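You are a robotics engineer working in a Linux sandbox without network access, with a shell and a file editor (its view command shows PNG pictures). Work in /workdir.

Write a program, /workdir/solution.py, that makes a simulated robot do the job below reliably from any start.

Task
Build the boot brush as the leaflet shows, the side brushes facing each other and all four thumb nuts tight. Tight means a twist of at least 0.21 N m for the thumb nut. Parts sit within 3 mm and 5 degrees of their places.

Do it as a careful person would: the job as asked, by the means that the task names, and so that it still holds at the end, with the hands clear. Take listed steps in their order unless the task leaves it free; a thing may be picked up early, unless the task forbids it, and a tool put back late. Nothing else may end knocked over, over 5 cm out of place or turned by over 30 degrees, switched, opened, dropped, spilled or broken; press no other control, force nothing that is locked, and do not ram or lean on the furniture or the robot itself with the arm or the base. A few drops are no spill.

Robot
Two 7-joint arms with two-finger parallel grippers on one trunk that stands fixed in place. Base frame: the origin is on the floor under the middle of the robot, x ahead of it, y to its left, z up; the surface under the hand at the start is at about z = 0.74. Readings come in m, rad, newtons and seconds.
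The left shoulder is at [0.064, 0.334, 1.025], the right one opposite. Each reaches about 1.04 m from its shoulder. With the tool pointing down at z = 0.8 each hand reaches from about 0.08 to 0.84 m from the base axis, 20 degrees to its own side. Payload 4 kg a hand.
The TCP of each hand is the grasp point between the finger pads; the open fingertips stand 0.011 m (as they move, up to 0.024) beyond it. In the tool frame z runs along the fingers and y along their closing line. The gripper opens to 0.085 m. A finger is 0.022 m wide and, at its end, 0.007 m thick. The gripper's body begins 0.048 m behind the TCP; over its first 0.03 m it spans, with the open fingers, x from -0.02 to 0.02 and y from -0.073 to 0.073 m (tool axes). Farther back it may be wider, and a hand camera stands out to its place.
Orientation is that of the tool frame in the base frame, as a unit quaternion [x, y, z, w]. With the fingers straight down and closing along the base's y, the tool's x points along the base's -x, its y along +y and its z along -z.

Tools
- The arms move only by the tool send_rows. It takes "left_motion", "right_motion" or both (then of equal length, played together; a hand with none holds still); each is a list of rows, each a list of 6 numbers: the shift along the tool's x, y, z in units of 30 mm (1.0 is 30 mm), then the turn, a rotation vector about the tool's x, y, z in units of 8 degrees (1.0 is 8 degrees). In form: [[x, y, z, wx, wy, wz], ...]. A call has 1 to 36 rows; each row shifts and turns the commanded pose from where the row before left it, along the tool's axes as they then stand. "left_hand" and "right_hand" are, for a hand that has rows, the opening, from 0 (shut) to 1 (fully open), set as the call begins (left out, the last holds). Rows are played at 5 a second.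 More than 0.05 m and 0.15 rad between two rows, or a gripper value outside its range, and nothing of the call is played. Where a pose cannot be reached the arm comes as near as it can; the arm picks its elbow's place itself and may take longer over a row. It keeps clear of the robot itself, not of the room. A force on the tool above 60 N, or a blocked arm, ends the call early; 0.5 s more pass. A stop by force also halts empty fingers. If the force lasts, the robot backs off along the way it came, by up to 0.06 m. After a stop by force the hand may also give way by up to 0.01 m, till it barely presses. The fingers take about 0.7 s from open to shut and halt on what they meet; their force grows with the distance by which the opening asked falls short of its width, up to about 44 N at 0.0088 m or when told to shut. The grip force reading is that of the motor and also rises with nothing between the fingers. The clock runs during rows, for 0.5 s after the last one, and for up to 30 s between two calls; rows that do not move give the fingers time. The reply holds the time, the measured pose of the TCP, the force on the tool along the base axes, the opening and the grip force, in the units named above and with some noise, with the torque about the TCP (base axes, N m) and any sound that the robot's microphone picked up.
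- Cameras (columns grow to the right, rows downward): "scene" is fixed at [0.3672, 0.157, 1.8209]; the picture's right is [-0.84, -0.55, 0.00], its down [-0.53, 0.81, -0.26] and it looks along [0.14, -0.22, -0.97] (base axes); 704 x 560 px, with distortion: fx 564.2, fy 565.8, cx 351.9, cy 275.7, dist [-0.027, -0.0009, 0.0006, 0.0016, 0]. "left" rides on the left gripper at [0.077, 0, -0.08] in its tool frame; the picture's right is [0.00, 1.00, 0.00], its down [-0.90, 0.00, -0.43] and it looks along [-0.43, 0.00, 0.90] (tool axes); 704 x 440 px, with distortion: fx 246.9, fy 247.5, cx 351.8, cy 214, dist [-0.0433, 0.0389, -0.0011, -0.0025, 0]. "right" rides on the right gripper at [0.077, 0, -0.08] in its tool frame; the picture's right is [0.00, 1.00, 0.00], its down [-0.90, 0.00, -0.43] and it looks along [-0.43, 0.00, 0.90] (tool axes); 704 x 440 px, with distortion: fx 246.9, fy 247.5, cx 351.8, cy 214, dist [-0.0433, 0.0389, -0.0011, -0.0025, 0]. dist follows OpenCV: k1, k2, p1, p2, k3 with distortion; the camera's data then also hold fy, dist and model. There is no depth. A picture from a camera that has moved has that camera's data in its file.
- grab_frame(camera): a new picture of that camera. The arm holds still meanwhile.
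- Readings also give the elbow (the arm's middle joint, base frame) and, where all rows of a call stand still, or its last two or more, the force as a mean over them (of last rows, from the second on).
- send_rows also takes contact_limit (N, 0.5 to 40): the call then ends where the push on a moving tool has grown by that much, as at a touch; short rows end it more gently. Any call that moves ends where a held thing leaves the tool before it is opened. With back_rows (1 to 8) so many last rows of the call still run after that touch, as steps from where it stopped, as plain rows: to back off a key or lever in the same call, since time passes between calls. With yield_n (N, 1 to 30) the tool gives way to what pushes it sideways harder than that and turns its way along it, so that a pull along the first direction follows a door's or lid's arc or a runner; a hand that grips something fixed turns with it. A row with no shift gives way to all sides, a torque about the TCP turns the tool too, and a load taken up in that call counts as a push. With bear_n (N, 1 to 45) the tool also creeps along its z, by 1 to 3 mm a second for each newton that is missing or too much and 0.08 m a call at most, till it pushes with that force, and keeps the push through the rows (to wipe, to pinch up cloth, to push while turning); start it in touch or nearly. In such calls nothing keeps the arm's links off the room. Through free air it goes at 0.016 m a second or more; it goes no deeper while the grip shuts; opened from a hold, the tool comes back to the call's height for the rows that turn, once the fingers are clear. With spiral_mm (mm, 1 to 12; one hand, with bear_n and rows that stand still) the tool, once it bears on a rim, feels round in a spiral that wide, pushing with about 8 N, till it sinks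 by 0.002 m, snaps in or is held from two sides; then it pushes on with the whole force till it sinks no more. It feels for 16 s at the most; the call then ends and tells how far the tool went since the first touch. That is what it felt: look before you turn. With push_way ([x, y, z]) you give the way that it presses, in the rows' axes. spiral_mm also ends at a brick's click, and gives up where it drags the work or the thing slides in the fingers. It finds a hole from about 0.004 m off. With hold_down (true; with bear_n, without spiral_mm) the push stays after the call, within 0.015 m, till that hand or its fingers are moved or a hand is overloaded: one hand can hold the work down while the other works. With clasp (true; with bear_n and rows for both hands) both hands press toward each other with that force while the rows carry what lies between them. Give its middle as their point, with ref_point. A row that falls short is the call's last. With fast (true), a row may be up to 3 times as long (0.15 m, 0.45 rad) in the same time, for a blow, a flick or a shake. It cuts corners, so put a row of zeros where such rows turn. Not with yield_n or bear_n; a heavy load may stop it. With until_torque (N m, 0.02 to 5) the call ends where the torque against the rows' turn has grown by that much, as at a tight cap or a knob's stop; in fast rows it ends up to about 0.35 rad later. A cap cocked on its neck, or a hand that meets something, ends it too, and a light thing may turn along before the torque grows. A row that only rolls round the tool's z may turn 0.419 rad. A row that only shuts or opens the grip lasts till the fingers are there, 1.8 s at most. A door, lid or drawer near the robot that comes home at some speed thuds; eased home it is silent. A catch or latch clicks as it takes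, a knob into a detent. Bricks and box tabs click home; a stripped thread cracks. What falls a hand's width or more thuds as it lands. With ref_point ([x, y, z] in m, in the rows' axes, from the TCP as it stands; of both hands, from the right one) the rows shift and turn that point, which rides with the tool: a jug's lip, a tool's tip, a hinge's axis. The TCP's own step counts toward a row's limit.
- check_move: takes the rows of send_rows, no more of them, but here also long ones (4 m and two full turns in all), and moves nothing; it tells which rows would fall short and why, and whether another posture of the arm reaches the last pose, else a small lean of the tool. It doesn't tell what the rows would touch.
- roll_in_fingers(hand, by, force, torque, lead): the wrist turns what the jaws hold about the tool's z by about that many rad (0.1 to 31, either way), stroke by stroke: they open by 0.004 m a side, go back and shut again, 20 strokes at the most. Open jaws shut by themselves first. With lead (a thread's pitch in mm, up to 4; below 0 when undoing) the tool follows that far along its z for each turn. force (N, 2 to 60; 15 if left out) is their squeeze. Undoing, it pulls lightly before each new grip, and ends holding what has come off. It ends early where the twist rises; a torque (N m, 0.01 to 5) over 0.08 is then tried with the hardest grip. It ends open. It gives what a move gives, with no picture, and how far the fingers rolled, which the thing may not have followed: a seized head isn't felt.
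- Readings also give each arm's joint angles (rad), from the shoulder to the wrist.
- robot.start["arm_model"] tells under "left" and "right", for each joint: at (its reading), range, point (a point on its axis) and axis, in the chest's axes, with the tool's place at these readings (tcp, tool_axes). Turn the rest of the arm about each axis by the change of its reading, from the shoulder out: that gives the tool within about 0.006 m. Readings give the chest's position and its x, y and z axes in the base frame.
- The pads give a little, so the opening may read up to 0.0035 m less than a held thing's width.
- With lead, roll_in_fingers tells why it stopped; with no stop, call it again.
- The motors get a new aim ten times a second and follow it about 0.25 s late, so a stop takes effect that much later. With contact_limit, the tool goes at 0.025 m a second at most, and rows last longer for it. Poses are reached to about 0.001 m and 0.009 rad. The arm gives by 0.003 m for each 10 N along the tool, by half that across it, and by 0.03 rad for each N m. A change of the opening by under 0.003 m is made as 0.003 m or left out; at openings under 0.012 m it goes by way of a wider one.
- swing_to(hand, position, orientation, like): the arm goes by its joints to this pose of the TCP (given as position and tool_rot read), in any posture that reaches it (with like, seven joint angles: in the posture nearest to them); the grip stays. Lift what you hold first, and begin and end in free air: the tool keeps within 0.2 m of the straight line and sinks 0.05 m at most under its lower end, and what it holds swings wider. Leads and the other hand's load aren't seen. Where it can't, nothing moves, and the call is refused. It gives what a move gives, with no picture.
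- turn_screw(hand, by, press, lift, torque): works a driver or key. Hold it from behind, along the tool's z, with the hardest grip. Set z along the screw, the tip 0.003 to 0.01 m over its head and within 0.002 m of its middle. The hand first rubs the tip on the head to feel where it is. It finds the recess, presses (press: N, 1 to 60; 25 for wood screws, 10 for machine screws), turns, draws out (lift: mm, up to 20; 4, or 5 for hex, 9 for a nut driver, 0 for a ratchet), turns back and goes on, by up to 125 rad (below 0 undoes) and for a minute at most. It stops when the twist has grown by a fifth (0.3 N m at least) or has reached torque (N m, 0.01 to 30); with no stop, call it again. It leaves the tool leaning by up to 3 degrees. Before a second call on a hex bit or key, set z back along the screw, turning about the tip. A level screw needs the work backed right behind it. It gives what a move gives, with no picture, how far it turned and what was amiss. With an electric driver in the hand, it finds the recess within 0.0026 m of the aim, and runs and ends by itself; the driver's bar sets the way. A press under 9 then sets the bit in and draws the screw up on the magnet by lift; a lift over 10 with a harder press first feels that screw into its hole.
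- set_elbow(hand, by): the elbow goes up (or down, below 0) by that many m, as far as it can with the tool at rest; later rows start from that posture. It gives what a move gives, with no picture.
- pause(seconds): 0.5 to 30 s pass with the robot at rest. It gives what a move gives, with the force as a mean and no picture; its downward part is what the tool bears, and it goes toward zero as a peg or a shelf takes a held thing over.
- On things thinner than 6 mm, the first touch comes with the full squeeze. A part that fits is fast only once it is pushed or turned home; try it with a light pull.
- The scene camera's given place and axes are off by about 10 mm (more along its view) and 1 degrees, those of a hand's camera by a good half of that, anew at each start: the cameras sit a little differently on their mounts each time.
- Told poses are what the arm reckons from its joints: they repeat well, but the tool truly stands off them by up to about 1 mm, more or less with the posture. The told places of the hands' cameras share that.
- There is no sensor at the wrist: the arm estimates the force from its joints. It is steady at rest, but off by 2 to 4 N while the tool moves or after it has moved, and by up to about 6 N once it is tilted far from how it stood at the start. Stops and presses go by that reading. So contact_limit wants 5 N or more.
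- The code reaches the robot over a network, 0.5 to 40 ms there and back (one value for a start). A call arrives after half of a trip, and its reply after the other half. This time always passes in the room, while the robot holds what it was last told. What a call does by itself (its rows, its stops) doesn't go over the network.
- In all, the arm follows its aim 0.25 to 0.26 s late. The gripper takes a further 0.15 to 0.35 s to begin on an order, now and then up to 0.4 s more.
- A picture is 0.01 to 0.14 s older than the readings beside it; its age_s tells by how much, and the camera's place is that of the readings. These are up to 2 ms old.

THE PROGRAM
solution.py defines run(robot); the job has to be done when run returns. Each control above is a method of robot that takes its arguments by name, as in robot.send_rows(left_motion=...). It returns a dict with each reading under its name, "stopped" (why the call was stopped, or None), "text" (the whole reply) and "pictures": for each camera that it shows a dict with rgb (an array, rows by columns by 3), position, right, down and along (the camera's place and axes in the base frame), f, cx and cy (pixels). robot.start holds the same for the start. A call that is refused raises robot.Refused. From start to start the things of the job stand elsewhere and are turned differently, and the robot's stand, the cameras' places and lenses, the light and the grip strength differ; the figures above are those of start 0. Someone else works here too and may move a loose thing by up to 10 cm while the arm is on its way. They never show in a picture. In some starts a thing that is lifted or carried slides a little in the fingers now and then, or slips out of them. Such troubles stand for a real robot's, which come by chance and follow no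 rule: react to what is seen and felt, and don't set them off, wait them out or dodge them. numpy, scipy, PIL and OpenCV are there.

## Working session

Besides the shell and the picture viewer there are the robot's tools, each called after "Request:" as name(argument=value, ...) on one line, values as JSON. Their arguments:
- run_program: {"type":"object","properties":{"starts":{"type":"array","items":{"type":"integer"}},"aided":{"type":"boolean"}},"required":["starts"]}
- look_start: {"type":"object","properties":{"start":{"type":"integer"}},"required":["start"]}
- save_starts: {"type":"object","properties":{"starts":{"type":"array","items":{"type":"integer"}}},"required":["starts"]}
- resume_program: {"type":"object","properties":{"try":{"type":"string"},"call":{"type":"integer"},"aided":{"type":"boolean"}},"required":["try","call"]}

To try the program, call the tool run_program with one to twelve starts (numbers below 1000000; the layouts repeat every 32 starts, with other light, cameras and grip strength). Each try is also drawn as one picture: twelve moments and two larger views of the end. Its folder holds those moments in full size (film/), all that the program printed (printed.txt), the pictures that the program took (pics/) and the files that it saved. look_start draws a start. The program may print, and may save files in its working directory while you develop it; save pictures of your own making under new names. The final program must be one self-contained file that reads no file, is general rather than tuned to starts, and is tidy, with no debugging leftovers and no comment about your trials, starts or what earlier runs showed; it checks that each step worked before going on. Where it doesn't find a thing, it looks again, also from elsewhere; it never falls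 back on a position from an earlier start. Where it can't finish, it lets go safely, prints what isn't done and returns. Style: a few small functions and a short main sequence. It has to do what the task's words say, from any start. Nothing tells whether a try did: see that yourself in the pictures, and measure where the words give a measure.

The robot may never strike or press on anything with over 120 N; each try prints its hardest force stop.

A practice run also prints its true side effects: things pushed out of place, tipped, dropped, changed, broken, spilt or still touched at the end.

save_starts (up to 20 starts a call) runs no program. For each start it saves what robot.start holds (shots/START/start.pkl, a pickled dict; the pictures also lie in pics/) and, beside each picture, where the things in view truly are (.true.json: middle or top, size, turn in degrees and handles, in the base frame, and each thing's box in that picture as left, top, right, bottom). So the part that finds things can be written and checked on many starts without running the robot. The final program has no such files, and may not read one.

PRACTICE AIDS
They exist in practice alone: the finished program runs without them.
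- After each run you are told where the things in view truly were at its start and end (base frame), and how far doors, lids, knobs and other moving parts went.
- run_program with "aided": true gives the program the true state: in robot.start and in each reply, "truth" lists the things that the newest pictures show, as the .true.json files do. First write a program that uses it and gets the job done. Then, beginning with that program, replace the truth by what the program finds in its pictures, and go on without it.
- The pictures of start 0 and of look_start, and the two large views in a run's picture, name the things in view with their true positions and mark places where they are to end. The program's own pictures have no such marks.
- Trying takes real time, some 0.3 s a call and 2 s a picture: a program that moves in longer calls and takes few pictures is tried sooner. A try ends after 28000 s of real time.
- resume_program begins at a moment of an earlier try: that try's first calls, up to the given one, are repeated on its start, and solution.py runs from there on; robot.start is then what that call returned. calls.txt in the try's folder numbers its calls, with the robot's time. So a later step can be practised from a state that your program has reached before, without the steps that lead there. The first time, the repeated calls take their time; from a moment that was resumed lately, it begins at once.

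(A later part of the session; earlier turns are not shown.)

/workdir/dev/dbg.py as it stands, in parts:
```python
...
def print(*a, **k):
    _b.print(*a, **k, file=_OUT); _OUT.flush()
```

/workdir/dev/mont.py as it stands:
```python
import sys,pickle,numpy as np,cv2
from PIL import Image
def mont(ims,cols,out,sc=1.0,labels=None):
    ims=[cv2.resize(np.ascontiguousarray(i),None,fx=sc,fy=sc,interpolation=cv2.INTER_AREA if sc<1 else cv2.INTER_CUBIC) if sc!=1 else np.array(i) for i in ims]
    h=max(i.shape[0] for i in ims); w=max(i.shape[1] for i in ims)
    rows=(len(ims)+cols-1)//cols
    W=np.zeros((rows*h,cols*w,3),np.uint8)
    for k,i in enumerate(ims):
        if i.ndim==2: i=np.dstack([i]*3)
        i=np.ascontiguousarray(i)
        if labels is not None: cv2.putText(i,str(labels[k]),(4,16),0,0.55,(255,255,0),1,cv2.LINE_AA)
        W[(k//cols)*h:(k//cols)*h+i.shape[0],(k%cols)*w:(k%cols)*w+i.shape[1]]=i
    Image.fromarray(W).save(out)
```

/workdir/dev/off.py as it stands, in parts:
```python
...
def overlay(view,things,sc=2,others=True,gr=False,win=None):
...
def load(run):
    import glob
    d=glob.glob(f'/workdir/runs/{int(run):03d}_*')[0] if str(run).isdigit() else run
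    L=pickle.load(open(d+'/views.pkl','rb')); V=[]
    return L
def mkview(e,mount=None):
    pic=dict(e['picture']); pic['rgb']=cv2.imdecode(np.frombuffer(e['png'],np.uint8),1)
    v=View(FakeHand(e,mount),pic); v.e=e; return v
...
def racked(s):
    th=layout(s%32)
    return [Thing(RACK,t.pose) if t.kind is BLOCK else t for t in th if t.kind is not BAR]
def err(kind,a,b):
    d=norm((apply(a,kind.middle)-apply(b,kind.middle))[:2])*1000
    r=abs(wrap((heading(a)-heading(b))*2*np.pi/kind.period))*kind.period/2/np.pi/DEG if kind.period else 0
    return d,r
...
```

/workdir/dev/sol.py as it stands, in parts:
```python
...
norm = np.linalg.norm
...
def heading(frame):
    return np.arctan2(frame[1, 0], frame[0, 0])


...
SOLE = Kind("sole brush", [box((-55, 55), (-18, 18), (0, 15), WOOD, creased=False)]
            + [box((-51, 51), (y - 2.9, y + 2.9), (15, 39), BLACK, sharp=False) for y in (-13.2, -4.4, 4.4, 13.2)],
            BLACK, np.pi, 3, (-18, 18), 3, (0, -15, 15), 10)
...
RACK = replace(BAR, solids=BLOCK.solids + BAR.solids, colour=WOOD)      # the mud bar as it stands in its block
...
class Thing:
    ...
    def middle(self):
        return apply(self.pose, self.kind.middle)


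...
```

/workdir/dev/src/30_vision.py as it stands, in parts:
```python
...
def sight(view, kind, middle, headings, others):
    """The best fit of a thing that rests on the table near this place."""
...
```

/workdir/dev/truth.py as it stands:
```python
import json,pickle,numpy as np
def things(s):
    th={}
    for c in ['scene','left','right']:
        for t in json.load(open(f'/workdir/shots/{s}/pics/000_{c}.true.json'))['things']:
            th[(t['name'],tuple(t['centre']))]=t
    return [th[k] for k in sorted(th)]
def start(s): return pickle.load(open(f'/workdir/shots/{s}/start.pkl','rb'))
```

Request:
run_program(starts=[212,213,214,215,216,217,218,219,220,221,222,223], aided=true)

```text
start 212: the program ran to its end; ended at 252 s after 125 calls; force stops 0; side effects: none; picture: runs/022_start212/film.png
truly, at the start (base frame, m): boot brush base middle [0.545, -0.014, 0.79], turned -89.0 degrees; sole brush middle [0.722, 0.03, 0.759], turned 94.0 degrees; sole brush middle [0.514, 0.322, 0.759], turned -106.0 degrees; sole brush middle [0.604, 0.316, 0.759], turned 81.0 degrees; mud bar middle [0.697, 0.31, 0.771], turned -74.0 degrees; side brush middle [0.451, 0.197, 0.76], turned -104.0 degrees; side brush middle [0.556, -0.19, 0.76], turned -88.0 degrees; post spacer middle [0.384, 0.082, 0.757], turned 103.0 degrees; post spacer middle [0.479, -0.334, 0.757], turned 19.0 degrees; post spacer middle [0.706, -0.193, 0.757], turned -149.0 degrees; post spacer middle [0.612, -0.342, 0.757], turned 137.0 degrees; thumb nut middle [0.668, -0.333, 0.748], turned 110.0 degrees; thumb nut middle [0.695, -0.136, 0.748], turned -4.0 degrees; thumb nut middle [0.581, -0.495, 0.748], turned -10.0 degrees; thumb nut middle [0.589,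 -0.268, 0.748], turned 22.0 degrees; bar block middle [0.697, 0.31, 0.753], turned 16.0 degrees
truly, at the end (base frame, m): boot brush base middle [0.545, -0.014, 0.79], turned -89.0 degrees; sole brush middle [0.626, -0.012, 0.773], turned 92.0 degrees; sole brush middle [0.564, -0.014, 0.773], turned 92.0 degrees; sole brush middle [0.502, -0.015, 0.773], turned 91.0 degrees; mud bar middle [0.449, -0.016, 0.777], turned -89.0 degrees; side brush middle [0.451, 0.197, 0.76], turned -104.0 degrees; side brush middle [0.556, -0.19, 0.76], turned -88.0 degrees; post spacer middle [0.384, 0.082, 0.757], turned 103.0 degrees; post spacer middle [0.479, -0.334, 0.757], turned 19.0 degrees; post spacer middle [0.706, -0.193, 0.757], turned -149.0 degrees; post spacer middle [0.612, -0.342, 0.757], turned 137.0 degrees; thumb nut middle [0.668, -0.333, 0.748], turned 110.0 degrees; thumb nut middle [0.695, -0.136, 0.748], turned -4.0 degrees; thumb nut middle [0.581, -0.495, 0.748], turned -10.0 degrees; thumb nut middle [0.589, -0.268, 0.748], turned 22.0 degrees; bar block middle [0.696, 0.31, 0.753], turned 16.0 degrees
EXC

start 213: the program ran to its end; ended at 139 s after 67 calls; force stops 0; side effects: none; picture: runs/022_start213/film.png
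truly, at the start (base frame, m): boot brush base middle [0.549, -0.05, 0.79], turned -90.0 degrees; sole brush middle [0.419, 0.409, 0.759], turned 127.0 degrees; sole brush middle [0.652, 0.339, 0.759], turned 113.0 degrees; sole brush middle [0.445, 0.202, 0.759], turned -126.0 degrees; mud bar middle [0.594, 0.179, 0.771], turned -59.0 degrees; side brush middle [0.745, 0.039, 0.76], turned -153.0 degrees; side brush middle [0.517, -0.254, 0.76], turned -78.0 degrees; post spacer middle [0.378, -0.207, 0.757], turned 96.0 degrees; post spacer middle [0.541, -0.448, 0.757], turned -23.0 degrees; post spacer middle [0.663, -0.357, 0.757], turned 2.0 degrees; post spacer middle [0.406, -0.08, 0.757], turned -168.0 degrees; thumb nut middle [0.774, -0.201, 0.748], turned -51.0 degrees; thumb nut middle [0.436, -0.495, 0.748], turned -45.0 degrees; thumb nut middle [0.488, -0.397, 0.748], turned 92.0 degrees; thumb nut middle [0.761, -0.319, 0.748], turned -148.0 degrees; bar block middle [0.594, 0.179, 0.753], turned 31.0 degrees
truly, at the end (base frame, m): boot brush base middle [0.549, -0.05, 0.79], turned -90.0 degrees; sole brush middle [0.419, 0.409, 0.759], turned 127.0 degrees; sole brush middle [0.652, 0.339, 0.759], turned 113.0 degrees; sole brush middle [0.445, 0.202, 0.759], turned -126.0 degrees; mud bar middle [0.594, 0.179, 0.771], turned -59.0 degrees; side brush middle [0.745, 0.039, 0.76], turned -153.0 degrees; side brush middle [0.517, -0.254, 0.76], turned -78.0 degrees; post spacer middle [0.378, -0.207, 0.757], turned 96.0 degrees; post spacer middle [0.541, -0.448, 0.757], turned -23.0 degrees; post spacer middle [0.663, -0.357, 0.757], turned 2.0 degrees; post spacer middle [0.406, -0.08, 0.757], turned -168.0 degrees; thumb nut middle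 [0.774, -0.201, 0.748], turned -51.0 degrees; thumb nut middle [0.436, -0.495, 0.748], turned -45.0 degrees; thumb nut middle [0.488, -0.397, 0.748], turned 92.0 degrees; thumb nut middle [0.761, -0.319, 0.748], turned -148.0 degrees

start 214: the program ran to its end; ended at 218 s after 124 calls; force stops 0; side effects: none; picture: runs/022_start214/film.png
truly, at the start (base frame, m): boot brush base middle [0.509, -0.029, 0.79], turned 3.0 degrees; sole brush middle [0.432, 0.313, 0.759], turned 124.0 degrees; sole brush middle [0.528, 0.244, 0.759], turned 91.0 degrees; sole brush middle [0.625, 0.355, 0.759], turned -7.0 degrees; mud bar middle [0.809, 0.229, 0.771], turned -106.0 degrees; side brush middle [0.556, 0.141, 0.76], turned -87.0 degrees; side brush middle [0.614, -0.228, 0.76], turned -64.0 degrees; post spacer middle [0.635, -0.367, 0.757], turned -28.0 degrees; post spacer middle [0.466, -0.36, 0.757], turned -80.0 degrees; post spacer middle [0.536, -0.418, 0.757], turned -176.0 degrees; post spacer middle [0.402, -0.249, 0.757], turned 150.0 degrees; thumb nut middle [0.407, -0.459, 0.748], turned 33.0 degrees; thumb nut middle [0.736, -0.257, 0.748], turned 21.0 degrees; thumb nut middle [0.696, 0.0, 0.748], turned 23.0 degrees; thumb nut middle [0.463, -0.289, 0.748], turned -144.0 degrees; bar block middle [0.809, 0.229, 0.753], turned -16.0 degrees
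truly, at the end (base frame, m): boot brush base middle [0.509, -0.029, 0.79], turned 3.0 degrees; sole brush middle [0.511, -0.072, 0.773], turned -177.0 degrees; sole brush middle [0.506, 0.051, 0.773], turned -177.0 degrees; sole brush middle [0.508, -0.01, 0.773], turned 3.0 degrees; mud bar middle [0.809, 0.229, 0.771], turned -106.0 degrees; side brush middle [0.556, 0.141, 0.76], turned -87.0 degrees; side brush middle [0.614, -0.228, 0.76], turned -64.0 degrees; post spacer middle [0.635, -0.367, 0.757], turned -28.0 degrees; post spacer middle [0.466, -0.36, 0.757], turned -80.0 degrees; post spacer middle [0.536, -0.418, 0.757], turned -176.0 degrees; post spacer middle [0.402, -0.249, 0.757], turned 150.0 degrees; thumb nut middle [0.407, -0.459, 0.748], turned 33.0 degrees; thumb nut middle [0.736, -0.257, 0.748], turned 21.0 degrees; thumb nut middle [0.696, 0.0, 0.748], turned 23.0 degrees; thumb nut middle [0.463, -0.289, 0.748], turned -144.0 degrees

start 215: the program ran to its end; ended at 1363 s after 328 calls; force stops 0; side effects: none; picture: runs/022_start215/film.png
truly, at the start (base frame, m): boot brush base middle [0.545, 0.055, 0.79], turned -87.0 degrees; sole brush middle [0.414, 0.435, 0.759], turned 66.0 degrees; sole brush middle [0.64, 0.481, 0.759], turned -109.0 degrees; sole brush middle [0.747, 0.058, 0.759], turned -102.0 degrees; mud bar middle [0.691, 0.284, 0.771], turned -90.0 degrees; side brush middle [0.548, 0.314, 0.76], turned 132.0 degrees; side brush middle [0.582, -0.162, 0.76], turned -67.0 degrees; post spacer middle [0.599, -0.43, 0.757], turned 128.0 degrees; post spacer middle [0.38, -0.057, 0.757], turned 77.0 degrees; post spacer middle [0.453, -0.232, 0.757], turned -22.0 degrees; post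 spacer middle [0.405, -0.208, 0.757], turned -38.0 degrees; thumb nut middle [0.416, -0.143, 0.748], turned 69.0 degrees; thumb nut middle [0.616, -0.347, 0.748], turned 36.0 degrees; thumb nut middle [0.392, -0.347, 0.748], turned 55.0 degrees; thumb nut middle [0.715, -0.171, 0.748], turned 156.0 degrees; bar block middle [0.691, 0.284, 0.753], turned 0.0 degrees
truly, at the end (base frame, m): boot brush base middle [0.545, 0.055, 0.79], turned -87.0 degrees; sole brush middle [0.502, 0.053, 0.773], turned 94.0 degrees; sole brush middle [0.564, 0.056, 0.773], turned 93.0 degrees; sole brush middle [0.625, 0.061, 0.773], turned 93.0 degrees; mud bar middle [0.45, 0.05, 0.777], turned -87.0 degrees; side brush middle [0.562, -0.03, 0.809], turned 93.0 degrees; side brush middle [0.552, 0.142, 0.809], turned -87.0 degrees; post spacer middle [0.611, 0.16, 0.771], turned 144.0 degrees; post spacer middle [0.623, -0.04, 0.771], turned 80.0 degrees; post spacer middle [0.491, 0.152, 0.771], turned -5.0 degrees; post spacer middle [0.503, -0.047, 0.771], turned -49.0 degrees; thumb nut middle [0.622, -0.04, 0.837], turned 57.0 degrees; thumb nut middle [0.503, -0.047, 0.837], turned 19.0 degrees; thumb nut middle [0.611, 0.159, 0.837], turned 73.0 degrees; thumb nut middle [0.491, 0.152, 0.837], turned 157.0 degrees; bar block middle [0.69, 0.284, 0.753], turned 0.0 degrees

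start 216: the program ran to its end; ended at 145 s after 63 calls; force stops 0; side effects: none; picture: runs/022_start216/film.png
truly, at the start (base frame, m): boot brush base middle [0.711, -0.192, 0.79], turned -90.0 degrees; sole brush middle [0.533, -0.011, 0.759], turned -65.0 degrees; sole brush middle [0.747, 0.104, 0.759], turned -174.0 degrees; sole brush middle [0.594, 0.23, 0.759], turned -63.0 degrees; mud bar middle [0.814, 0.239, 0.771], turned -101.0 degrees; side brush middle [0.694, -0.019, 0.76], turned -89.0 degrees; side brush middle [0.802, -0.43, 0.76], turned 110.0 degrees; post spacer middle [0.503, -0.22, 0.757], turned -11.0 degrees; post spacer middle [0.504, -0.387, 0.757], turned 43.0 degrees; post spacer middle [0.617, -0.384, 0.757], turned -168.0 degrees; post spacer middle [0.662, -0.372, 0.757], turned -164.0 degrees; thumb nut middle [0.519, -0.521, 0.748], turned 88.0 degrees; thumb nut middle [0.671, -0.453, 0.748], turned 88.0 degrees; thumb nut middle [0.871, -0.293, 0.748], turned -75.0 degrees; thumb nut middle [0.49, -0.465, 0.748], turned -115.0 degrees
truly, at the end (base frame, m): boot brush base middle [0.659, -0.206, 0.79], turned -94.0 degrees; sole brush middle [0.533, -0.011, 0.759], turned -65.0 degrees; sole brush middle [0.747, 0.104, 0.759], turned -174.0 degrees; sole brush middle [0.594, 0.23, 0.759], turned -63.0 degrees; mud bar middle [0.814, 0.239, 0.771], turned -101.0 degrees; side brush middle [0.694, -0.019, 0.76], turned -89.0 degrees; side brush middle [0.802, -0.43, 0.76], turned 110.0 degrees; post spacer middle [0.503, -0.22, 0.757], turned -11.0 degrees; post spacer middle [0.504, -0.387, 0.757], turned 43.0 degrees; post spacer middle [0.617, -0.384, 0.757], turned -168.0 degrees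; post spacer middle [0.662, -0.372, 0.757], turned -164.0 degrees; thumb nut middle [0.519, -0.521, 0.748], turned 88.0 degrees; thumb nut middle [0.671, -0.453, 0.748], turned 88.0 degrees; thumb nut middle [0.871, -0.293, 0.748], turned -75.0 degrees; thumb nut middle [0.49, -0.465, 0.748], turned -115.0 degrees

start 217: the program ran to its end; ended at 190 s after 106 calls; force stops 0; side effects: none; picture: runs/022_start217/film.png
truly, at the start (base frame, m): boot brush base middle [0.548, 0.05, 0.79], turned -90.0 degrees; sole brush middle [0.457, 0.42, 0.759], turned 1.0 degrees; sole brush middle [0.809, 0.326, 0.759], turned 118.0 degrees; sole brush middle [0.731, 0.097, 0.759], turned -73.0 degrees; mud bar middle [0.635, 0.353, 0.771], turned -74.0 degrees; side brush middle [0.509, 0.248, 0.76], turned -89.0 degrees; side brush middle [0.564, -0.198, 0.76], turned 12.0 degrees; post spacer middle [0.441, -0.3, 0.757], turned -45.0 degrees; post spacer middle [0.408, -0.394, 0.757], turned -172.0 degrees; post spacer middle [0.744, -0.075, 0.757], turned -30.0 degrees; post spacer middle [0.379, -0.176, 0.757], turned -73.0 degrees; thumb nut middle [0.666, -0.277, 0.748], turned 73.0 degrees; thumb nut middle [0.597, -0.351, 0.748], turned 55.0 degrees; thumb nut middle [0.39, 0.033, 0.748], turned -134.0 degrees; thumb nut middle [0.812, -0.284, 0.748], turned -138.0 degrees; bar block middle [0.635, 0.353, 0.753], turned 16.0 degrees
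truly, at the end (base frame, m): boot brush base middle [0.548, 0.05, 0.79], turned -90.0 degrees; sole brush middle [0.568, 0.05, 0.773], turned -90.0 degrees; sole brush middle [0.809, 0.326, 0.759], turned 118.0 degrees; sole brush middle [0.731, 0.097, 0.759], turned -73.0 degrees; mud bar middle [0.635, 0.353, 0.771], turned -74.0 degrees; side brush middle [0.509, 0.248, 0.76], turned -89.0 degrees; side brush middle [0.564, -0.198, 0.76], turned 12.0 degrees; post spacer middle [0.441, -0.3, 0.757], turned -45.0 degrees; post spacer middle [0.408, -0.394, 0.757], turned -172.0 degrees; post spacer middle [0.744, -0.075, 0.757], turned -30.0 degrees; post spacer middle [0.379, -0.176, 0.757], turned -73.0 degrees; thumb nut middle [0.666, -0.277, 0.748], turned 73.0 degrees; thumb nut middle [0.597, -0.351, 0.748], turned 55.0 degrees; thumb nut middle [0.39, 0.033, 0.748], turned -134.0 degrees; thumb nut middle [0.812, -0.284, 0.748], turned -138.0 degrees; bar block middle [0.635, 0.353, 0.753], turned 16.0 degrees

start 218: the program ran to its end; ended at 175 s after 86 calls; force stops 0; side effects: none; picture: runs/022_start218/film.png
truly, at the start (base frame, m): boot brush base middle [0.577, -0.032, 0.79], turned -8.0 degrees; sole brush middle [0.554, 0.305, 0.759], turned -114.0 degrees; sole brush middle [0.419, 0.239, 0.759], turned -121.0 degrees; sole brush middle [0.586, 0.168, 0.759], turned -50.0 degrees; mud bar middle [0.713, 0.221, 0.771], turned -118.0 degrees; side brush middle [0.544, 0.424, 0.76], turned 99.0 degrees; side brush middle [0.563, -0.24, 0.76], turned -95.0 degrees; post spacer middle [0.605, -0.311, 0.757], turned -136.0 degrees; post spacer middle [0.416, -0.421, 0.757], turned -142.0 degrees; post spacer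 middle [0.78, -0.244, 0.757], turned -68.0 degrees; post spacer middle [0.397, -0.218, 0.757], turned 67.0 degrees; thumb nut middle [0.621, -0.449, 0.748], turned 136.0 degrees; thumb nut middle [0.491, -0.344, 0.748], turned 9.0 degrees; thumb nut middle [0.473, -0.419, 0.748], turned 87.0 degrees; thumb nut middle [0.58, -0.381, 0.748], turned -8.0 degrees; bar block middle [0.713, 0.221, 0.753], turned -28.0 degrees
truly, at the end (base frame, m): boot brush base middle [0.577, -0.032, 0.79], turned -8.0 degrees; sole brush middle [0.567, 0.166, 0.758], turned 178.0 degrees; sole brush middle [0.58, -0.014, 0.773], turned 172.0 degrees; sole brush middle [0.571, -0.076, 0.773], turned -7.0 degrees; mud bar middle [0.713, 0.221, 0.771], turned -118.0 degrees; side brush middle [0.544, 0.424, 0.76], turned 99.0 degrees; side brush middle [0.563, -0.24, 0.76], turned -95.0 degrees; post spacer middle [0.605, -0.311, 0.757], turned -136.0 degrees; post spacer middle [0.416, -0.421, 0.757], turned -142.0 degrees; post spacer middle [0.397, -0.218, 0.757], turned 67.0 degrees; thumb nut middle [0.621, -0.449, 0.748], turned 136.0 degrees; thumb nut middle [0.491, -0.344, 0.748], turned 9.0 degrees; thumb nut middle [0.473, -0.419, 0.748], turned 87.0 degrees; thumb nut middle [0.58, -0.381, 0.748], turned -8.0 degrees
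EXC

start 219: the program ran to its end; ended at 220 s after 127 calls; force stops 0; side effects: none; picture: runs/022_start219/film.png
truly, at the start (base frame, m): boot brush base middle [0.596, 0.049, 0.79], turned -91.0 degrees; sole brush middle [0.443, 0.222, 0.759], turned -96.0 degrees; sole brush middle [0.474, 0.4, 0.759], turned -60.0 degrees; sole brush middle [0.824, 0.075, 0.759], turned -138.0 degrees; mud bar middle [0.793, 0.328, 0.771], turned -120.0 degrees; side brush middle [0.632, 0.379, 0.76], turned 53.0 degrees; side brush middle [0.669, -0.272, 0.76], turned -174.0 degrees; post spacer middle [0.87, -0.269, 0.757], turned -81.0 degrees; post spacer middle [0.445, -0.337, 0.757], turned 165.0 degrees; post spacer middle [0.465, -0.383, 0.757], turned 85.0 degrees; post spacer middle [0.494, -0.191, 0.757], turned -127.0 degrees; thumb nut middle [0.455, -0.257, 0.748], turned -180.0 degrees; thumb nut middle [0.546, -0.167, 0.748], turned 23.0 degrees; thumb nut middle [0.518, -0.388, 0.748], turned 51.0 degrees; thumb nut middle [0.596, -0.356, 0.748], turned -39.0 degrees
truly, at the end (base frame, m): boot brush base middle [0.596, 0.049, 0.79], turned -91.0 degrees; sole brush middle [0.615, 0.049, 0.773], turned -91.0 degrees; sole brush middle [0.554, 0.05, 0.773], turned -91.0 degrees; sole brush middle [0.824, 0.075, 0.759], turned -138.0 degrees; mud bar middle [0.793, 0.328, 0.771], turned -120.0 degrees; side brush middle [0.632, 0.379, 0.76], turned 53.0 degrees; side brush middle [0.669, -0.272, 0.76], turned -174.0 degrees; post spacer middle [0.87, -0.269, 0.757], turned -81.0 degrees; post spacer middle [0.445, -0.337, 0.757], turned 165.0 degrees; post spacer middle [0.465, -0.383, 0.757], turned 85.0 degrees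; post spacer middle [0.494, -0.191, 0.757], turned -127.0 degrees; thumb nut middle [0.455, -0.257, 0.748], turned -180.0 degrees; thumb nut middle [0.546, -0.167, 0.748], turned 23.0 degrees; thumb nut middle [0.518, -0.388, 0.748], turned 51.0 degrees; thumb nut middle [0.596, -0.356, 0.748], turned -39.0 degrees

start 220: the program ran to its end; ended at 107 s after 45 calls; force stops 0; side effects: none; picture: runs/022_start220/film.png
truly, at the start (base frame, m): boot brush base middle [0.618, 0.062, 0.79], turned -86.0 degrees; sole brush middle [0.486, 0.296, 0.759], turned -111.0 degrees; sole brush middle [0.585, 0.389, 0.759], turned -94.0 degrees; sole brush middle [0.782, 0.422, 0.759], turned -121.0 degrees; mud bar middle [0.667, 0.385, 0.771], turned -113.0 degrees; side brush middle [0.662, 0.262, 0.76], turned -84.0 degrees; side brush middle [0.632, -0.177, 0.76], turned -74.0 degrees; post spacer middle [0.576, -0.097, 0.757], turned -85.0 degrees; post spacer middle [0.497, -0.284, 0.757], turned 19.0 degrees; post spacer middle [0.689, -0.341, 0.757], turned -12.0 degrees; post spacer middle [0.474, -0.218, 0.757], turned 124.0 degrees; thumb nut middle [0.827, -0.017, 0.748], turned 2.0 degrees; thumb nut middle [0.577, -0.342, 0.748], turned -92.0 degrees; thumb nut middle [0.759, -0.367, 0.748], turned 104.0 degrees; thumb nut middle [0.588, -0.287, 0.748], turned 121.0 degrees
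truly, at the end (base frame, m): boot brush base middle [0.618, 0.062, 0.79], turned -86.0 degrees; sole brush middle [0.478, 0.292, 0.759], turned -104.0 degrees; sole brush middle [0.585, 0.389, 0.759], turned -94.0 degrees; sole brush middle [0.782, 0.422, 0.759], turned -121.0 degrees; mud bar middle [0.667, 0.385, 0.771], turned -113.0 degrees; side brush middle [0.662, 0.262, 0.76], turned -84.0 degrees; side brush middle [0.632, -0.177, 0.76], turned -74.0 degrees; post spacer middle [0.576, -0.097, 0.757], turned -85.0 degrees; post spacer middle [0.497, -0.284, 0.757], turned 19.0 degrees; post spacer middle [0.689, -0.341, 0.757], turned -12.0 degrees; post spacer middle [0.474, -0.218, 0.757], turned 124.0 degrees; thumb nut middle [0.827, -0.017, 0.748], turned 2.0 degrees; thumb nut middle [0.577, -0.342, 0.748], turned -92.0 degrees; thumb nut middle [0.759, -0.367, 0.748], turned 104.0 degrees; thumb nut middle [0.588, -0.287, 0.748], turned 121.0 degrees; bar block middle [0.667, 0.385, 0.753], turned -23.0 degrees
EXC

start 221: the program ran to its end; ended at 179 s after 84 calls; force stops 0; side effects: none; picture: runs/022_start221/film.png
truly, at the start (base frame, m): boot brush base middle [0.532, -0.112, 0.79], turned -101.0 degrees; sole brush middle [0.405, 0.141, 0.759], turned 100.0 degrees; sole brush middle [0.582, 0.105, 0.759], turned -124.0 degrees; sole brush middle [0.514, 0.324, 0.759], turned -10.0 degrees; mud bar middle [0.729, 0.158, 0.771], turned -118.0 degrees; side brush middle [0.744, -0.079, 0.76], turned 3.0 degrees; side brush middle [0.633, -0.527, 0.76], turned 144.0 degrees; post spacer middle [0.699, -0.225, 0.757], turned -75.0 degrees; post spacer middle [0.526, -0.432, 0.757], turned -124.0 degrees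; post spacer middle [0.498, -0.323, 0.757], turned -159.0 degrees; post spacer middle [0.792, -0.269, 0.757], turned 71.0 degrees; thumb nut middle [0.446, -0.491, 0.748], turned -81.0 degrees; thumb nut middle [0.471, -0.39, 0.748], turned -57.0 degrees; thumb nut middle [0.749, -0.205, 0.748], turned 117.0 degrees; thumb nut middle [0.69, -0.357, 0.748], turned -61.0 degrees; bar block middle [0.729, 0.158, 0.753], turned -28.0 degrees
truly, at the end (base frame, m): boot brush base middle [0.532, -0.112, 0.79], turned -101.0 degrees; sole brush middle [0.487, 0.207, 0.759], turned 127.0 degrees; sole brush middle [0.551, -0.115, 0.773], turned -101.0 degrees; sole brush middle [0.514, 0.324, 0.759], turned -10.0 degrees; mud bar middle [0.729, 0.158, 0.771], turned -118.0 degrees; side brush middle [0.744, -0.079, 0.76], turned 3.0 degrees; side brush middle [0.633, -0.527, 0.76], turned 144.0 degrees; post spacer middle [0.699, -0.225, 0.757], turned -75.0 degrees; post spacer middle [0.526, -0.432, 0.757], turned -124.0 degrees; post spacer middle [0.498, -0.323, 0.757], turned -159.0 degrees; post spacer middle [0.792, -0.269, 0.757], turned 71.0 degrees; thumb nut middle [0.446, -0.491, 0.748], turned -81.0 degrees; thumb nut middle [0.471, -0.39, 0.748], turned -57.0 degrees; thumb nut middle [0.749, -0.205, 0.748], turned 117.0 degrees; thumb nut middle [0.69, -0.357, 0.748], turned -61.0 degrees; bar block middle [0.729, 0.158, 0.753], turned -28.0 degrees
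EXC

start 222: the program ran to its end; ended at 709 s after 269 calls; force stops 0; side effects: none; picture: runs/022_start222/film.png
truly, at the start (base frame, m): boot brush base middle [0.598, 0.049, 0.79], turned -7.0 degrees; sole brush middle [0.483, 0.277, 0.759], turned -114.0 degrees; sole brush middle [0.519, 0.412, 0.759], turned -71.0 degrees; sole brush middle [0.645, 0.369, 0.759], turned -75.0 degrees; mud bar middle [0.73, 0.372, 0.771], turned -89.0 degrees; side brush middle [0.647, 0.234, 0.76], turned -78.0 degrees; side brush middle [0.587, -0.168, 0.76], turned 80.0 degrees; post spacer middle [0.458, -0.257, 0.757], turned 90.0 degrees; post spacer middle [0.719, -0.135, 0.757], turned 39.0 degrees; post spacer middle [0.559, -0.327, 0.757], turned 117.0 degrees; post spacer middle [0.684, -0.345, 0.757], turned -124.0 degrees; thumb nut middle [0.832, -0.225, 0.748], turned 116.0 degrees; thumb nut middle [0.556, -0.258, 0.748], turned 161.0 degrees; thumb nut middle [0.441, -0.163, 0.748], turned 169.0 degrees; thumb nut middle [0.466, -0.32, 0.748], turned -46.0 degrees
truly, at the end (base frame, m): boot brush base middle [0.594, 0.048, 0.79], turned -7.0 degrees; sole brush middle [0.604, 0.127, 0.773], turned 173.0 degrees; sole brush middle [0.589, 0.004, 0.773], turned -7.0 degrees; sole brush middle [0.596, 0.065, 0.773], turned -7.0 degrees; mud bar middle [0.582, -0.047, 0.777], turned -7.0 degrees; side brush middle [0.681, 0.048, 0.809], turned 173.0 degrees; side brush middle [0.51, 0.07, 0.809], turned -7.0 degrees; post spacer middle [0.489, 0.011, 0.772], turned 98.0 degrees; post spacer middle [0.687, -0.012, 0.771], turned -115.0 degrees; thumb nut middle [0.832, -0.225, 0.748], turned 116.0 degrees; thumb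 nut middle [0.556, -0.258, 0.748], turned 161.0 degrees; thumb nut middle [0.688, -0.012, 0.837], turned 146.0 degrees; thumb nut middle [0.474, -0.173, 0.748], turned -69.0 degrees
EXC

start 223: the program ran to its end; ended at 1321 s after 331 calls; force stops 0; side effects: none; picture: runs/022_start223/film.png
truly, at the start (base frame, m): boot brush base middle [0.511, 0.033, 0.79], turned 90.0 degrees; sole brush middle [0.416, 0.383, 0.759], turned 74.0 degrees; sole brush middle [0.524, 0.409, 0.759], turned 82.0 degrees; sole brush middle [0.704, 0.111, 0.759], turned 83.0 degrees; mud bar middle [0.705, 0.285, 0.771], turned -125.0 degrees; side brush middle [0.479, 0.231, 0.76], turned -103.0 degrees; side brush middle [0.463, -0.168, 0.76], turned -108.0 degrees; post spacer middle [0.726, 0.01, 0.757], turned -35.0 degrees; post spacer middle [0.615, -0.174, 0.757], turned -41.0 degrees; post spacer middle [0.36, -0.031, 0.757], turned 119.0 degrees; post spacer middle [0.527, -0.261, 0.757], turned 105.0 degrees; thumb nut middle [0.733, -0.057, 0.748], turned -162.0 degrees; thumb nut middle [0.733, -0.157, 0.748], turned -8.0 degrees; thumb nut middle [0.671, -0.355, 0.748], turned 133.0 degrees; thumb nut middle [0.727, -0.292, 0.748], turned -146.0 degrees; bar block middle [0.705, 0.285, 0.753], turned -35.0 degrees
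truly, at the end (base frame, m): boot brush base middle [0.511, 0.033, 0.79], turned 90.0 degrees; sole brush middle [0.431, 0.033, 0.773], turned 90.0 degrees; sole brush middle [0.493, 0.033, 0.773], turned -90.0 degrees; sole brush middle [0.555, 0.033, 0.773], turned 90.0 degrees; mud bar middle [0.607, 0.034, 0.777], turned -90.0 degrees; side brush middle [0.5, 0.119, 0.809], turned -90.0 degrees; side brush middle [0.5, -0.053, 0.809], turned 90.0 degrees; post spacer middle [0.44, -0.068, 0.771], turned -96.0 degrees; post spacer middle [0.56, -0.066, 0.771], turned -27.0 degrees; post spacer middle [0.559, 0.134, 0.771], turned 105.0 degrees; post spacer middle [0.439, 0.133, 0.771], turned 149.0 degrees; thumb nut middle [0.44, -0.067, 0.837], turned 164.0 degrees; thumb nut middle [0.439, 0.133, 0.837], turned 97.0 degrees; thumb nut middle [0.559, 0.133, 0.837], turned 150.0 degrees; thumb nut middle [0.56, -0.067, 0.837], turned -162.0 degrees
```

```bash
cd /workdir; for d in runs/022_*; do echo "--- $d"; grep -E "^(Setback|Not done|The boot|FALLEN|   now|[A-Za-z]*Error|END)" $d/log.txt | cut -c1-170 | uniq -c; done
```

```text
--- runs/022_start212
      1 Setback: the mud bar slipped out of the fingers.
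      1 FALLEN mud bar [451.63 -17.05 764.48] h91.30 s0.47 base [563.66 -13.51 740.  ] h1.00 s0.00
      1    now true-est [ -2.41   0.92 -18.48] yaw -89.0 tilt 0
      1 RuntimeError: fallen
      1 END sim 252.0 real 319.286084651947
--- runs/022_start213
      8 Setback: the right arm fell short of its goal.
      1 Not done: a sole brush could not be fitted.
      1 END sim 139.1 real 193.72045612335205
--- runs/022_start214
      8 Setback: the mud bar is not where it was.
      1 Not done: a mud bar could not be fitted.
      1 END sim 218.3 real 285.0779330730438
--- runs/022_start215
      1 Setback: the sole brush does not go home.
      1 The boot brush is built.
      1 END sim 1362.9 real 2060.8981564044952
--- runs/022_start216
      7 Setback: the base cannot be brought within reach.
      1 Not done: a sole brush could not be fitted.
      1 END sim 145.3 real 220.37203001976013
--- runs/022_start217
      1 Setback: the sole brush cannot be taken as planned.
      7 Setback: the sole brush is not where it was.
      1 Not done: a sole brush could not be fitted.
      1 END sim 190.3 real 261.73752546310425
--- runs/022_start218
      1 Setback: the sole brush is not where it was.
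      1 Setback: the left arm was stopped on its way: stopped in row 12 (left hand): the held thing left the tool; the commanded pose is now the measured one.
      1 Not done: the sole brush slipped out of the fingers.
      1 END sim 174.9 real 250.61575984954834
--- runs/022_start219
      8 Setback: the sole brush is not where it was.
      1 Not done: a sole brush could not be fitted.
      1 END sim 220.3 real 285.9297127723694
--- runs/022_start220
      1 Setback: the left arm was stopped on its way: stopped in row 4 (left hand): the held thing left the tool; the commanded pose is now the measured one.
      1 Not done: the sole brush slipped out of the fingers.
      1 END sim 106.8 real 163.30043411254883
--- runs/022_start221
      1 Setback: the sole brush is not where it was.
      1 Setback: the sole brush slipped out of the fingers.
      1 FALLEN sole brush [483.91 127.74 856.42] h-80.10 s0.36 base [ 550.05 -115.22  740.  ] h-10.64 s0.00
      1    now true-est [   3.02   79.36 -116.92] yaw 127.0 tilt 0
      1 RuntimeError: fallen
      1 END sim 178.7 real 238.17229342460632
--- runs/022_start222
      1 Setback: the spacer is not where it was.
      1 Setback: the thumb nut slipped out of the fingers.
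      1 FALLEN thumb nut [ 478.49 -120.01  866.3 ] h29.43 s0.47 base [596.2   66.71 740.  ] h83.33 s0.00
      1    now true-est [  -4.55  -53.02 -126.55] yaw -69.0 tilt 0
      1 RuntimeError: fallen
      1 END sim 708.5 real 937.602835893631
--- runs/022_start223
      1 Setback: the sole brush is not where it was.
      1 Setback: the sole brush cannot be taken as planned.
      2 Setback: the fingers met something on their way round the sole brush.
      1 Setback: the spacer is not where it was.
      1 The boot brush is built.
      1 END sim 1321.0 real 2010.856597661972
```

```bash
cd /workdir; t(){ echo "--- $1"; grep -n -m1 -B$2 -A$3 "^Setback" runs/022_start$1/log.txt | cut -c1-220; }; t 212 14 3; t 213 8 4; t 214 6 8; t 216 12 2
```

```text
--- 212
127-  observe [v34 cpu0.1] sure 1 of 11
128-  approach [v34 cpu0.7] left mud bar at [697.45 310.26 740.  ] h105.77 s0.00 lean 0 off [-0.    0.   59.23] seating True goal [449.78 -15.6  745.7 ] h91.20 s0.00 cost 0.03 true-est [-0.45 -0.26  0.  ] yaw -74.0 tilt 
129-    #101 t207 l 2  p[697.8 310.7 849.4] w20.0 F[ 1.  -0.2  0.5]    
130-    #102 t209 l 3 {'contact_limit': 10} p[697.6 310.  799.2] w20.0 F[ 0.5  0.9 -1. ]    
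131-    #103 t211 l 5 {'left_hand': 0.0} p[697.7 310.  799.2] w3.9 F[ 0.8  1.  -0.7]    
132-    #104 t215 l 17  p[449.2 -15.5 907.2] w3.9 F[ 1.3  0.7 -1.2]    
133-  check_load [v35 cpu0.0] mud bar slid(tool axes) [ 0.2 -0.   0. ] [-0.  0.  0.] edges 0.68 true-est [-0.17 -0.27  0.03] yaw -89.0 tilt 0
134-  refit_base [v35 cpu0.0] seat moved [0.1  0.1  0.05] [-0.03  0.02 -0.2 ] edges 0.85
135-    #106 t216 l 3  p[450.1 -15.  844.1] w3.9 F[ 0.8 -0.4 -3.7]    
136-  check_load [v36 cpu0.0] mud bar slid(tool axes) [-0.  0.  0.] [0. 0. 0.] edges 0.85 true-est [-0.09  0.22  0.13] yaw -89.0 tilt 0
137-  refit_base [v36 cpu0.0] seat moved [0.11 0.12 0.06] [-0.03 -0.09  0.07] edges 0.81
138-    #108 t218 l 2  p[449.9 -15.7 841.1] w3.9 F[ 0.2  0.4 -2.5]    
139-    #109 t220 l 17 {'contact_limit': 16} p[451.2 -16.6 823.7] w0.0 F[ 1.1 -0.8  2.6] STOP stopped in row 11 (left hand): the force on the to   
140-  press_down SETBACK the mud bar slipped out of the fingers
141:Setback: the mud bar slipped out of the fingers.
142-== recover
143-FALLEN mud bar [451.63 -17.05 764.48] h91.30 s0.47 base [563.66 -13.51 740.  ] h1.00 s0.00
144-    #110 t221 l 3  p[449.9 -15.8 879.6] w0.0 F[-0.5 -0.7 -1.5]    
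--- 213
38-      spacer [ 542.12 -446.9   740.  ] h0.00 s0.00
39-      spacer [ 663.69 -355.74  740.  ] h0.00 s0.00 missing [] foreign 24505
40-== sole brush [ 0.   0.  13.7]
41-  choose_plan [v15 cpu0.2] right sole brush at [443.53 203.99 740.  ] h50.26 s0.00 lean 0 off [-0.    0.   26.78] seating True goal [567.01 -49.83 753.7 ] h-89.95 s0.00 cost 0.07
42-    #38 t98 l 15  p[ 422.1  469.8 1051. ] w85.1 F[ 1.4 -0.3  1. ]    
43-    #39 t102 r 23 {'right_hand': 0.612} p[438.1 -32.6 939.3] w52.4 F[ 1.4 -0.5 -1.9]    
44-    #40 t103 r 10 {'right_hand': 0.612} p[438.5 -31.9 939.9] w52.4 F[ 0.7  0.  -2. ]    
45-  approach SETBACK the right arm fell short of its goal
46:Setback: the right arm fell short of its goal.
47-== recover
48-    #41 t104 r 2  p[438.5 -32.1 960.5] w52.4 F[ 0.4  0.3 -1.5]    
49-    #42 t106 r 5 {'right_hand': 1.0} p[438.6 -32.1 960.4] w85.1 F[ 0.6  0.3 -1.5]    
50-  observe [v16 cpu0.1] sure 3 of 14
--- 214
106-  check_seat [v30 cpu0.0] True true-est [ 1.66 -0.27 -0.38] yaw -177.0 tilt 0
107-== mud bar [-114.     0.     5.7]
108-  choose_plan [v30 cpu0.1] left mud bar at [807.84 228.7  740.  ] h74.06 s0.00 lean 25 off [-12.3    0.    61.51] seating True goal [ 513.47 -124.49  745.7 ] h-177.05 s0.00 cost 2.70
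109-    #84 t171 l 14 {'left_hand': 0.235} p[790.4 246.1 972. ] w20.5 F[-0.7  1.   0.1]    
110-  observe [v31 cpu0.0] sure 0 of 11
111-  approach SETBACK the mud bar is not where it was
112:Setback: the mud bar is not where it was.
113-== recover
114-    #86 t172 l 2  p[784.9 247.4 993.1] w20.5 F[0.1 0.9 0.8]    
115-    #87 t175 l 5 {'left_hand': 1.0} p[785.2 247.7 992. ] w84.8 F[-0.3  1.4  1.1]    
116-  observe [v32 cpu0.1] sure 1 of 11
117-  choose_plan [v32 cpu0.0] left mud bar at [807.7  228.94 740.  ] h74.08 s0.00 lean 25 off [-12.3    0.    61.51] seating True goal [ 513.47 -124.49  745.7 ] h-177.05 s0.00 cost 2.69
118-    #89 t177 l 2 {'left_hand': 0.235} p[791.4 246.  972.6] w20.5 F[-0.6  0.2  0.8]    
119-  observe [v33 cpu0.0] sure 0 of 11
120-  approach SETBACK the mud bar is not where it was
--- 216
36-      spacer [ 617.13 -383.87  740.  ] h0.00 s0.00
37-      spacer [ 662.33 -371.66  740.  ] h0.00 s0.00 missing [] foreign 24639
38-== sole brush [ 0.   0.  13.7]
39-    #36 t98 l 17  p[ 419.6  470.1 1047.9] w85.1 F[1.7 1.7 1.4]    
40-    #37 t103 r 18 {'right_hand': 0.282} p[ 666.7 -227.7  881.4] w24.4 F[0.2 0.  0.8]    
41-    #39 t110 r 4 {'contact_limit': 10} p[ 667.9 -227.7  781.5] w24.4 F[-1.2  1.   1.7]    
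42-    #40 t112 r 5 {'right_hand': 0.0} p[ 667.1 -227.8  781.8] w7.9 F[-3.1 -0.3  1.7]    
43-    #41 t116 r 18  p[ 613.2 -239.9  780.5] w7.9 F[16.8  7.6 -2.4]    
44-    #42 t118 r 5 {'right_hand': 0.282} p[ 613.3 -239.8  780.6] w23.8 F[0.4 1.1 0.5]    
45-    #43 t119 r 4  p[ 605.9 -244.3  883.3] w23.8 F[-0.8  0.  -0.4]    
46-  draw_base_near [v17 cpu4.0] [ 677.76 -207.13  740.  ] h-4.02 s0.00
47-  draw_base_near SETBACK the base cannot be brought within reach
48:Setback: the base cannot be brought within reach.
49-== recover
50-    #45 t122 r 2  p[ 605.7 -244.2  902.5] w23.8 F[-0.8 -0.1 -0.1]    
```

```bash
cd /workdir; t(){ echo "--- $1"; grep -n -m1 -B$2 -A$3 "^Setback" runs/022_start$1/log.txt | cut -c1-220; }; t 217 5 12; t 219 5 8; echo; tail -22 runs/022_start218/log.txt | cut -c1-200 | head -9;  t 220 7 4
```

```text
--- 217
61-== sole brush [-62.    0.   13.7]
62-  choose_plan [v20 cpu0.1] left sole brush at [728.95  96.17 740.  ] h103.54 s0.00 lean 0 off [-15.    -0.    26.78] seating True goal [504.88  49.92 753.7 ] h-89.98 s0.00 cost 1.89
63-    #52 t120 l 8 {'left_hand': 0.612} p[710.2 114.9 958.1] w52.0 F[ 0.8  0.6 -1.4]    
64-  observe [v21 cpu0.1] sure 2 of 13
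65-  approach SETBACK the sole brush cannot be taken as planned
66:Setback: the sole brush cannot be taken as planned.
67-== recover
68-    #54 t121 l 2  p[702.8 117.  977.6] w52.0 F[ 0.9 -0.4 -0.1]    
69-    #55 t123 l 5 {'left_hand': 1.0} p[702.8 116.9 977.6] w85.2 F[ 1.7  0.  -0.3]    
70-  observe [v22 cpu0.1] sure 1 of 13
71-  choose_plan [v22 cpu0.8] left sole brush at [732.89  97.16 740.  ] h105.48 s0.00 lean 35 off [24.62  0.   28.79] seating False goal [ 460. -180.  740.] h160.00 s0.00 cost 1.73
72-    #57 t127 l 9 {'left_hand': 0.612} p[726.7 121.1 998.1] w52.0 F[-0.2  1.2 -0.7]    
73-  observe [v23 cpu0.1] sure 2 of 13
74-    #59 t129 l 8 {'left_hand': 0.612} p[726.5 117.7 819.2] w52.0 F[2.8 0.  1.8]    
75-  observe [v24 cpu0.0] sure 0 of 13
76-  approach SETBACK the sole brush is not where it was
77-Setback: the sole brush is not where it was.
78-== recover
--- 219
89-    #71 t161 r 23 {'right_hand': 0.612} p[816.   69.5 882.4] w52.4 F[-0.4  0.6  0.8]    
90-  observe [v26 cpu0.1] sure 2 of 12
91-    #73 t162 r 3 {'right_hand': 0.612} p[820.1  67.4 819.3] w52.4 F[ 0.7 -0.2 -0.1]    
92-  observe [v27 cpu0.1] sure 1 of 12
93-  approach SETBACK the sole brush is not where it was
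94:Setback: the sole brush is not where it was.
95-== recover
96-    #75 t164 r 3  p[819.2  68.1 882. ] w52.4 F[ 0.2  0.5 -0.2]    
97-    #76 t166 r 5 {'right_hand': 1.0} p[819.2  67.8 882.5] w85.1 F[ 0.4  0.8 -0.2]    
98-  observe [v28 cpu0.1] sure 2 of 12
99-  choose_plan [v28 cpu0.6] right sole brush at [825.84  74.67 740.  ] h41.30 s0.00 lean 35 off [ 9.62  0.   28.79] seating False goal [520. 280. 740.] h180.00 s0.00 cost 0.85
100-    #78 t168 r 2 {'right_hand': 0.612} p[818.8  68.9 882.5] w52.4 F[0.3 0.1 0.2]    
101-  observe [v29 cpu0.1] sure 2 of 12
102-    #80 t169 r 3 {'right_hand': 0.612} p[817.7  67.2 818.8] w52.4 F[ 0.   0.7 -0.5]    

Not done: the sole brush slipped out of the fingers.
    #86 t175 l 16  p[ 420.7  470.4 1050.4] w0.0 F[ 1.1 -0.9 -0.5]    
Traceback (most recent call last):
  File "solution.py", line 1389, in run
    try: _run(_Proxy(robot))
         ~~~~^^^^^^^^^^^^^^^
  File "solution.py", line 1278, in run
    hand.park()
    ~~~~~~~~~^^
--- 220
42-    #38 t96 l 3 {'left_hand': 0.612} p[484.4 294.1 816.6] w52.4 F[-1.  -0.2 -0.8]    
43-  observe [v17 cpu0.1] sure 1 of 14
44-  approach [v17 cpu0.8] left sole brush at [484.1  293.46 740.  ] h68.41 s0.00 lean 0 off [-0.    0.   26.78] seating True goal [635.77  62.98 753.7 ] h93.86 s0.00 cost 0.14 true-est [ 1.9   2.54 -0.5 ] yaw -111.0 til
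45-    #40 t97 l 2  p[483.8 293.  817. ] w52.4 F[-0.4 -0.5  0.3]    
46-    #41 t100 l 3 {'contact_limit': 10} p[484.2 293.4 766.8] w52.4 F[-0.6 -0.9 -1.2]    
47-    #42 t102 l 5 {'left_hand': 0.0} p[484.3 293.3 767. ] w36.1 F[ 0.2 -0.5 -0.7]    
48-    #43 t103 l 26  p[489.9 284.8 883.1] w5.7 F[-0.9  0.2 -1.6] STOP stopped in row 4 (left hand): the held thing left    
49:Setback: the left arm was stopped on its way: stopped in row 4 (left hand): the held thing left the tool; the commanded pose is now the measured one.
50-== recover
51-    #44 t104 l 2  p[490.1 284.2 903.5] w0.0 F[-1.8 -0.5 -3.2]    
52-  recover SETBACK the sole brush slipped out of the fingers
53-  fit_part SETBACK the sole brush slipped out of the fingers
```

```bash
cd /workdir/dev; export OMP_NUM_THREADS=1; cat > t39.py <<'E'
from off import *
ims=[];lab=[]
for s,k,kind in [(214,31,RACK),(214,32,RACK),(217,24,SOLE),(219,27,SOLE),(219,26,SOLE),(217,23,SOLE)]:
    e=load(f'/workdir/runs/022_start{s}')[k]; v=mkview(e)
    th=[t for t in racked(s) if t.kind is kind]; t=min(th,key=lambda t:norm(t.middle[:2]-v.tool[:2,3]))
    sg=sight(v,kind,t.middle,[heading(t.pose)],[]); print(s,k,sg.sure,np.round([sg.edges,sg.colour,sg.seen,sg.ground],2),err(kind,sg.pose,t.pose))
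    ims.append(overlay(v,[Thing(kind,sg.pose)],sc=1,gr=True)); lab.append(f'{s} {k}')
mont(ims,2,'/tmp/a.png',labels=lab)
E
python3 t39.py; cd ..; sed -n 39,41p runs/022_start213/calls.txt | cut -c1-600; ls runs/022_start213
```

```text
214 31 False [0.83 0.94 0.48 1.  ] (np.float64(1.612329910412015), np.float64(0.3295982006241916))
214 32 True [0.83 0.91 0.77 1.  ] (np.float64(1.301842751884132), np.float64(0.07708656932240432))
217 24 False [0.   0.68 1.01 1.  ] (np.float64(0.7500000000000007), np.float64(0.0))
219 27 False [0.   0.68 1.01 1.  ] (np.float64(1.4999999999999458), np.float64(0.0))
219 26 True [0.62 0.64 1.02 0.93] (np.float64(3.1264832586774713), np.float64(0.5062542548302555))
217 23 True [0.77 0.53 1.05 1.  ] (np.float64(1.6468052804454647), np.float64(0.5752087682231479))
39 102.2 s send_rows
40 103.2 s send_rows
41 104.1 s send_rows
calls.txt
film
film.png
log.txt
pics
printed.txt
solution.py
views.pkl
```

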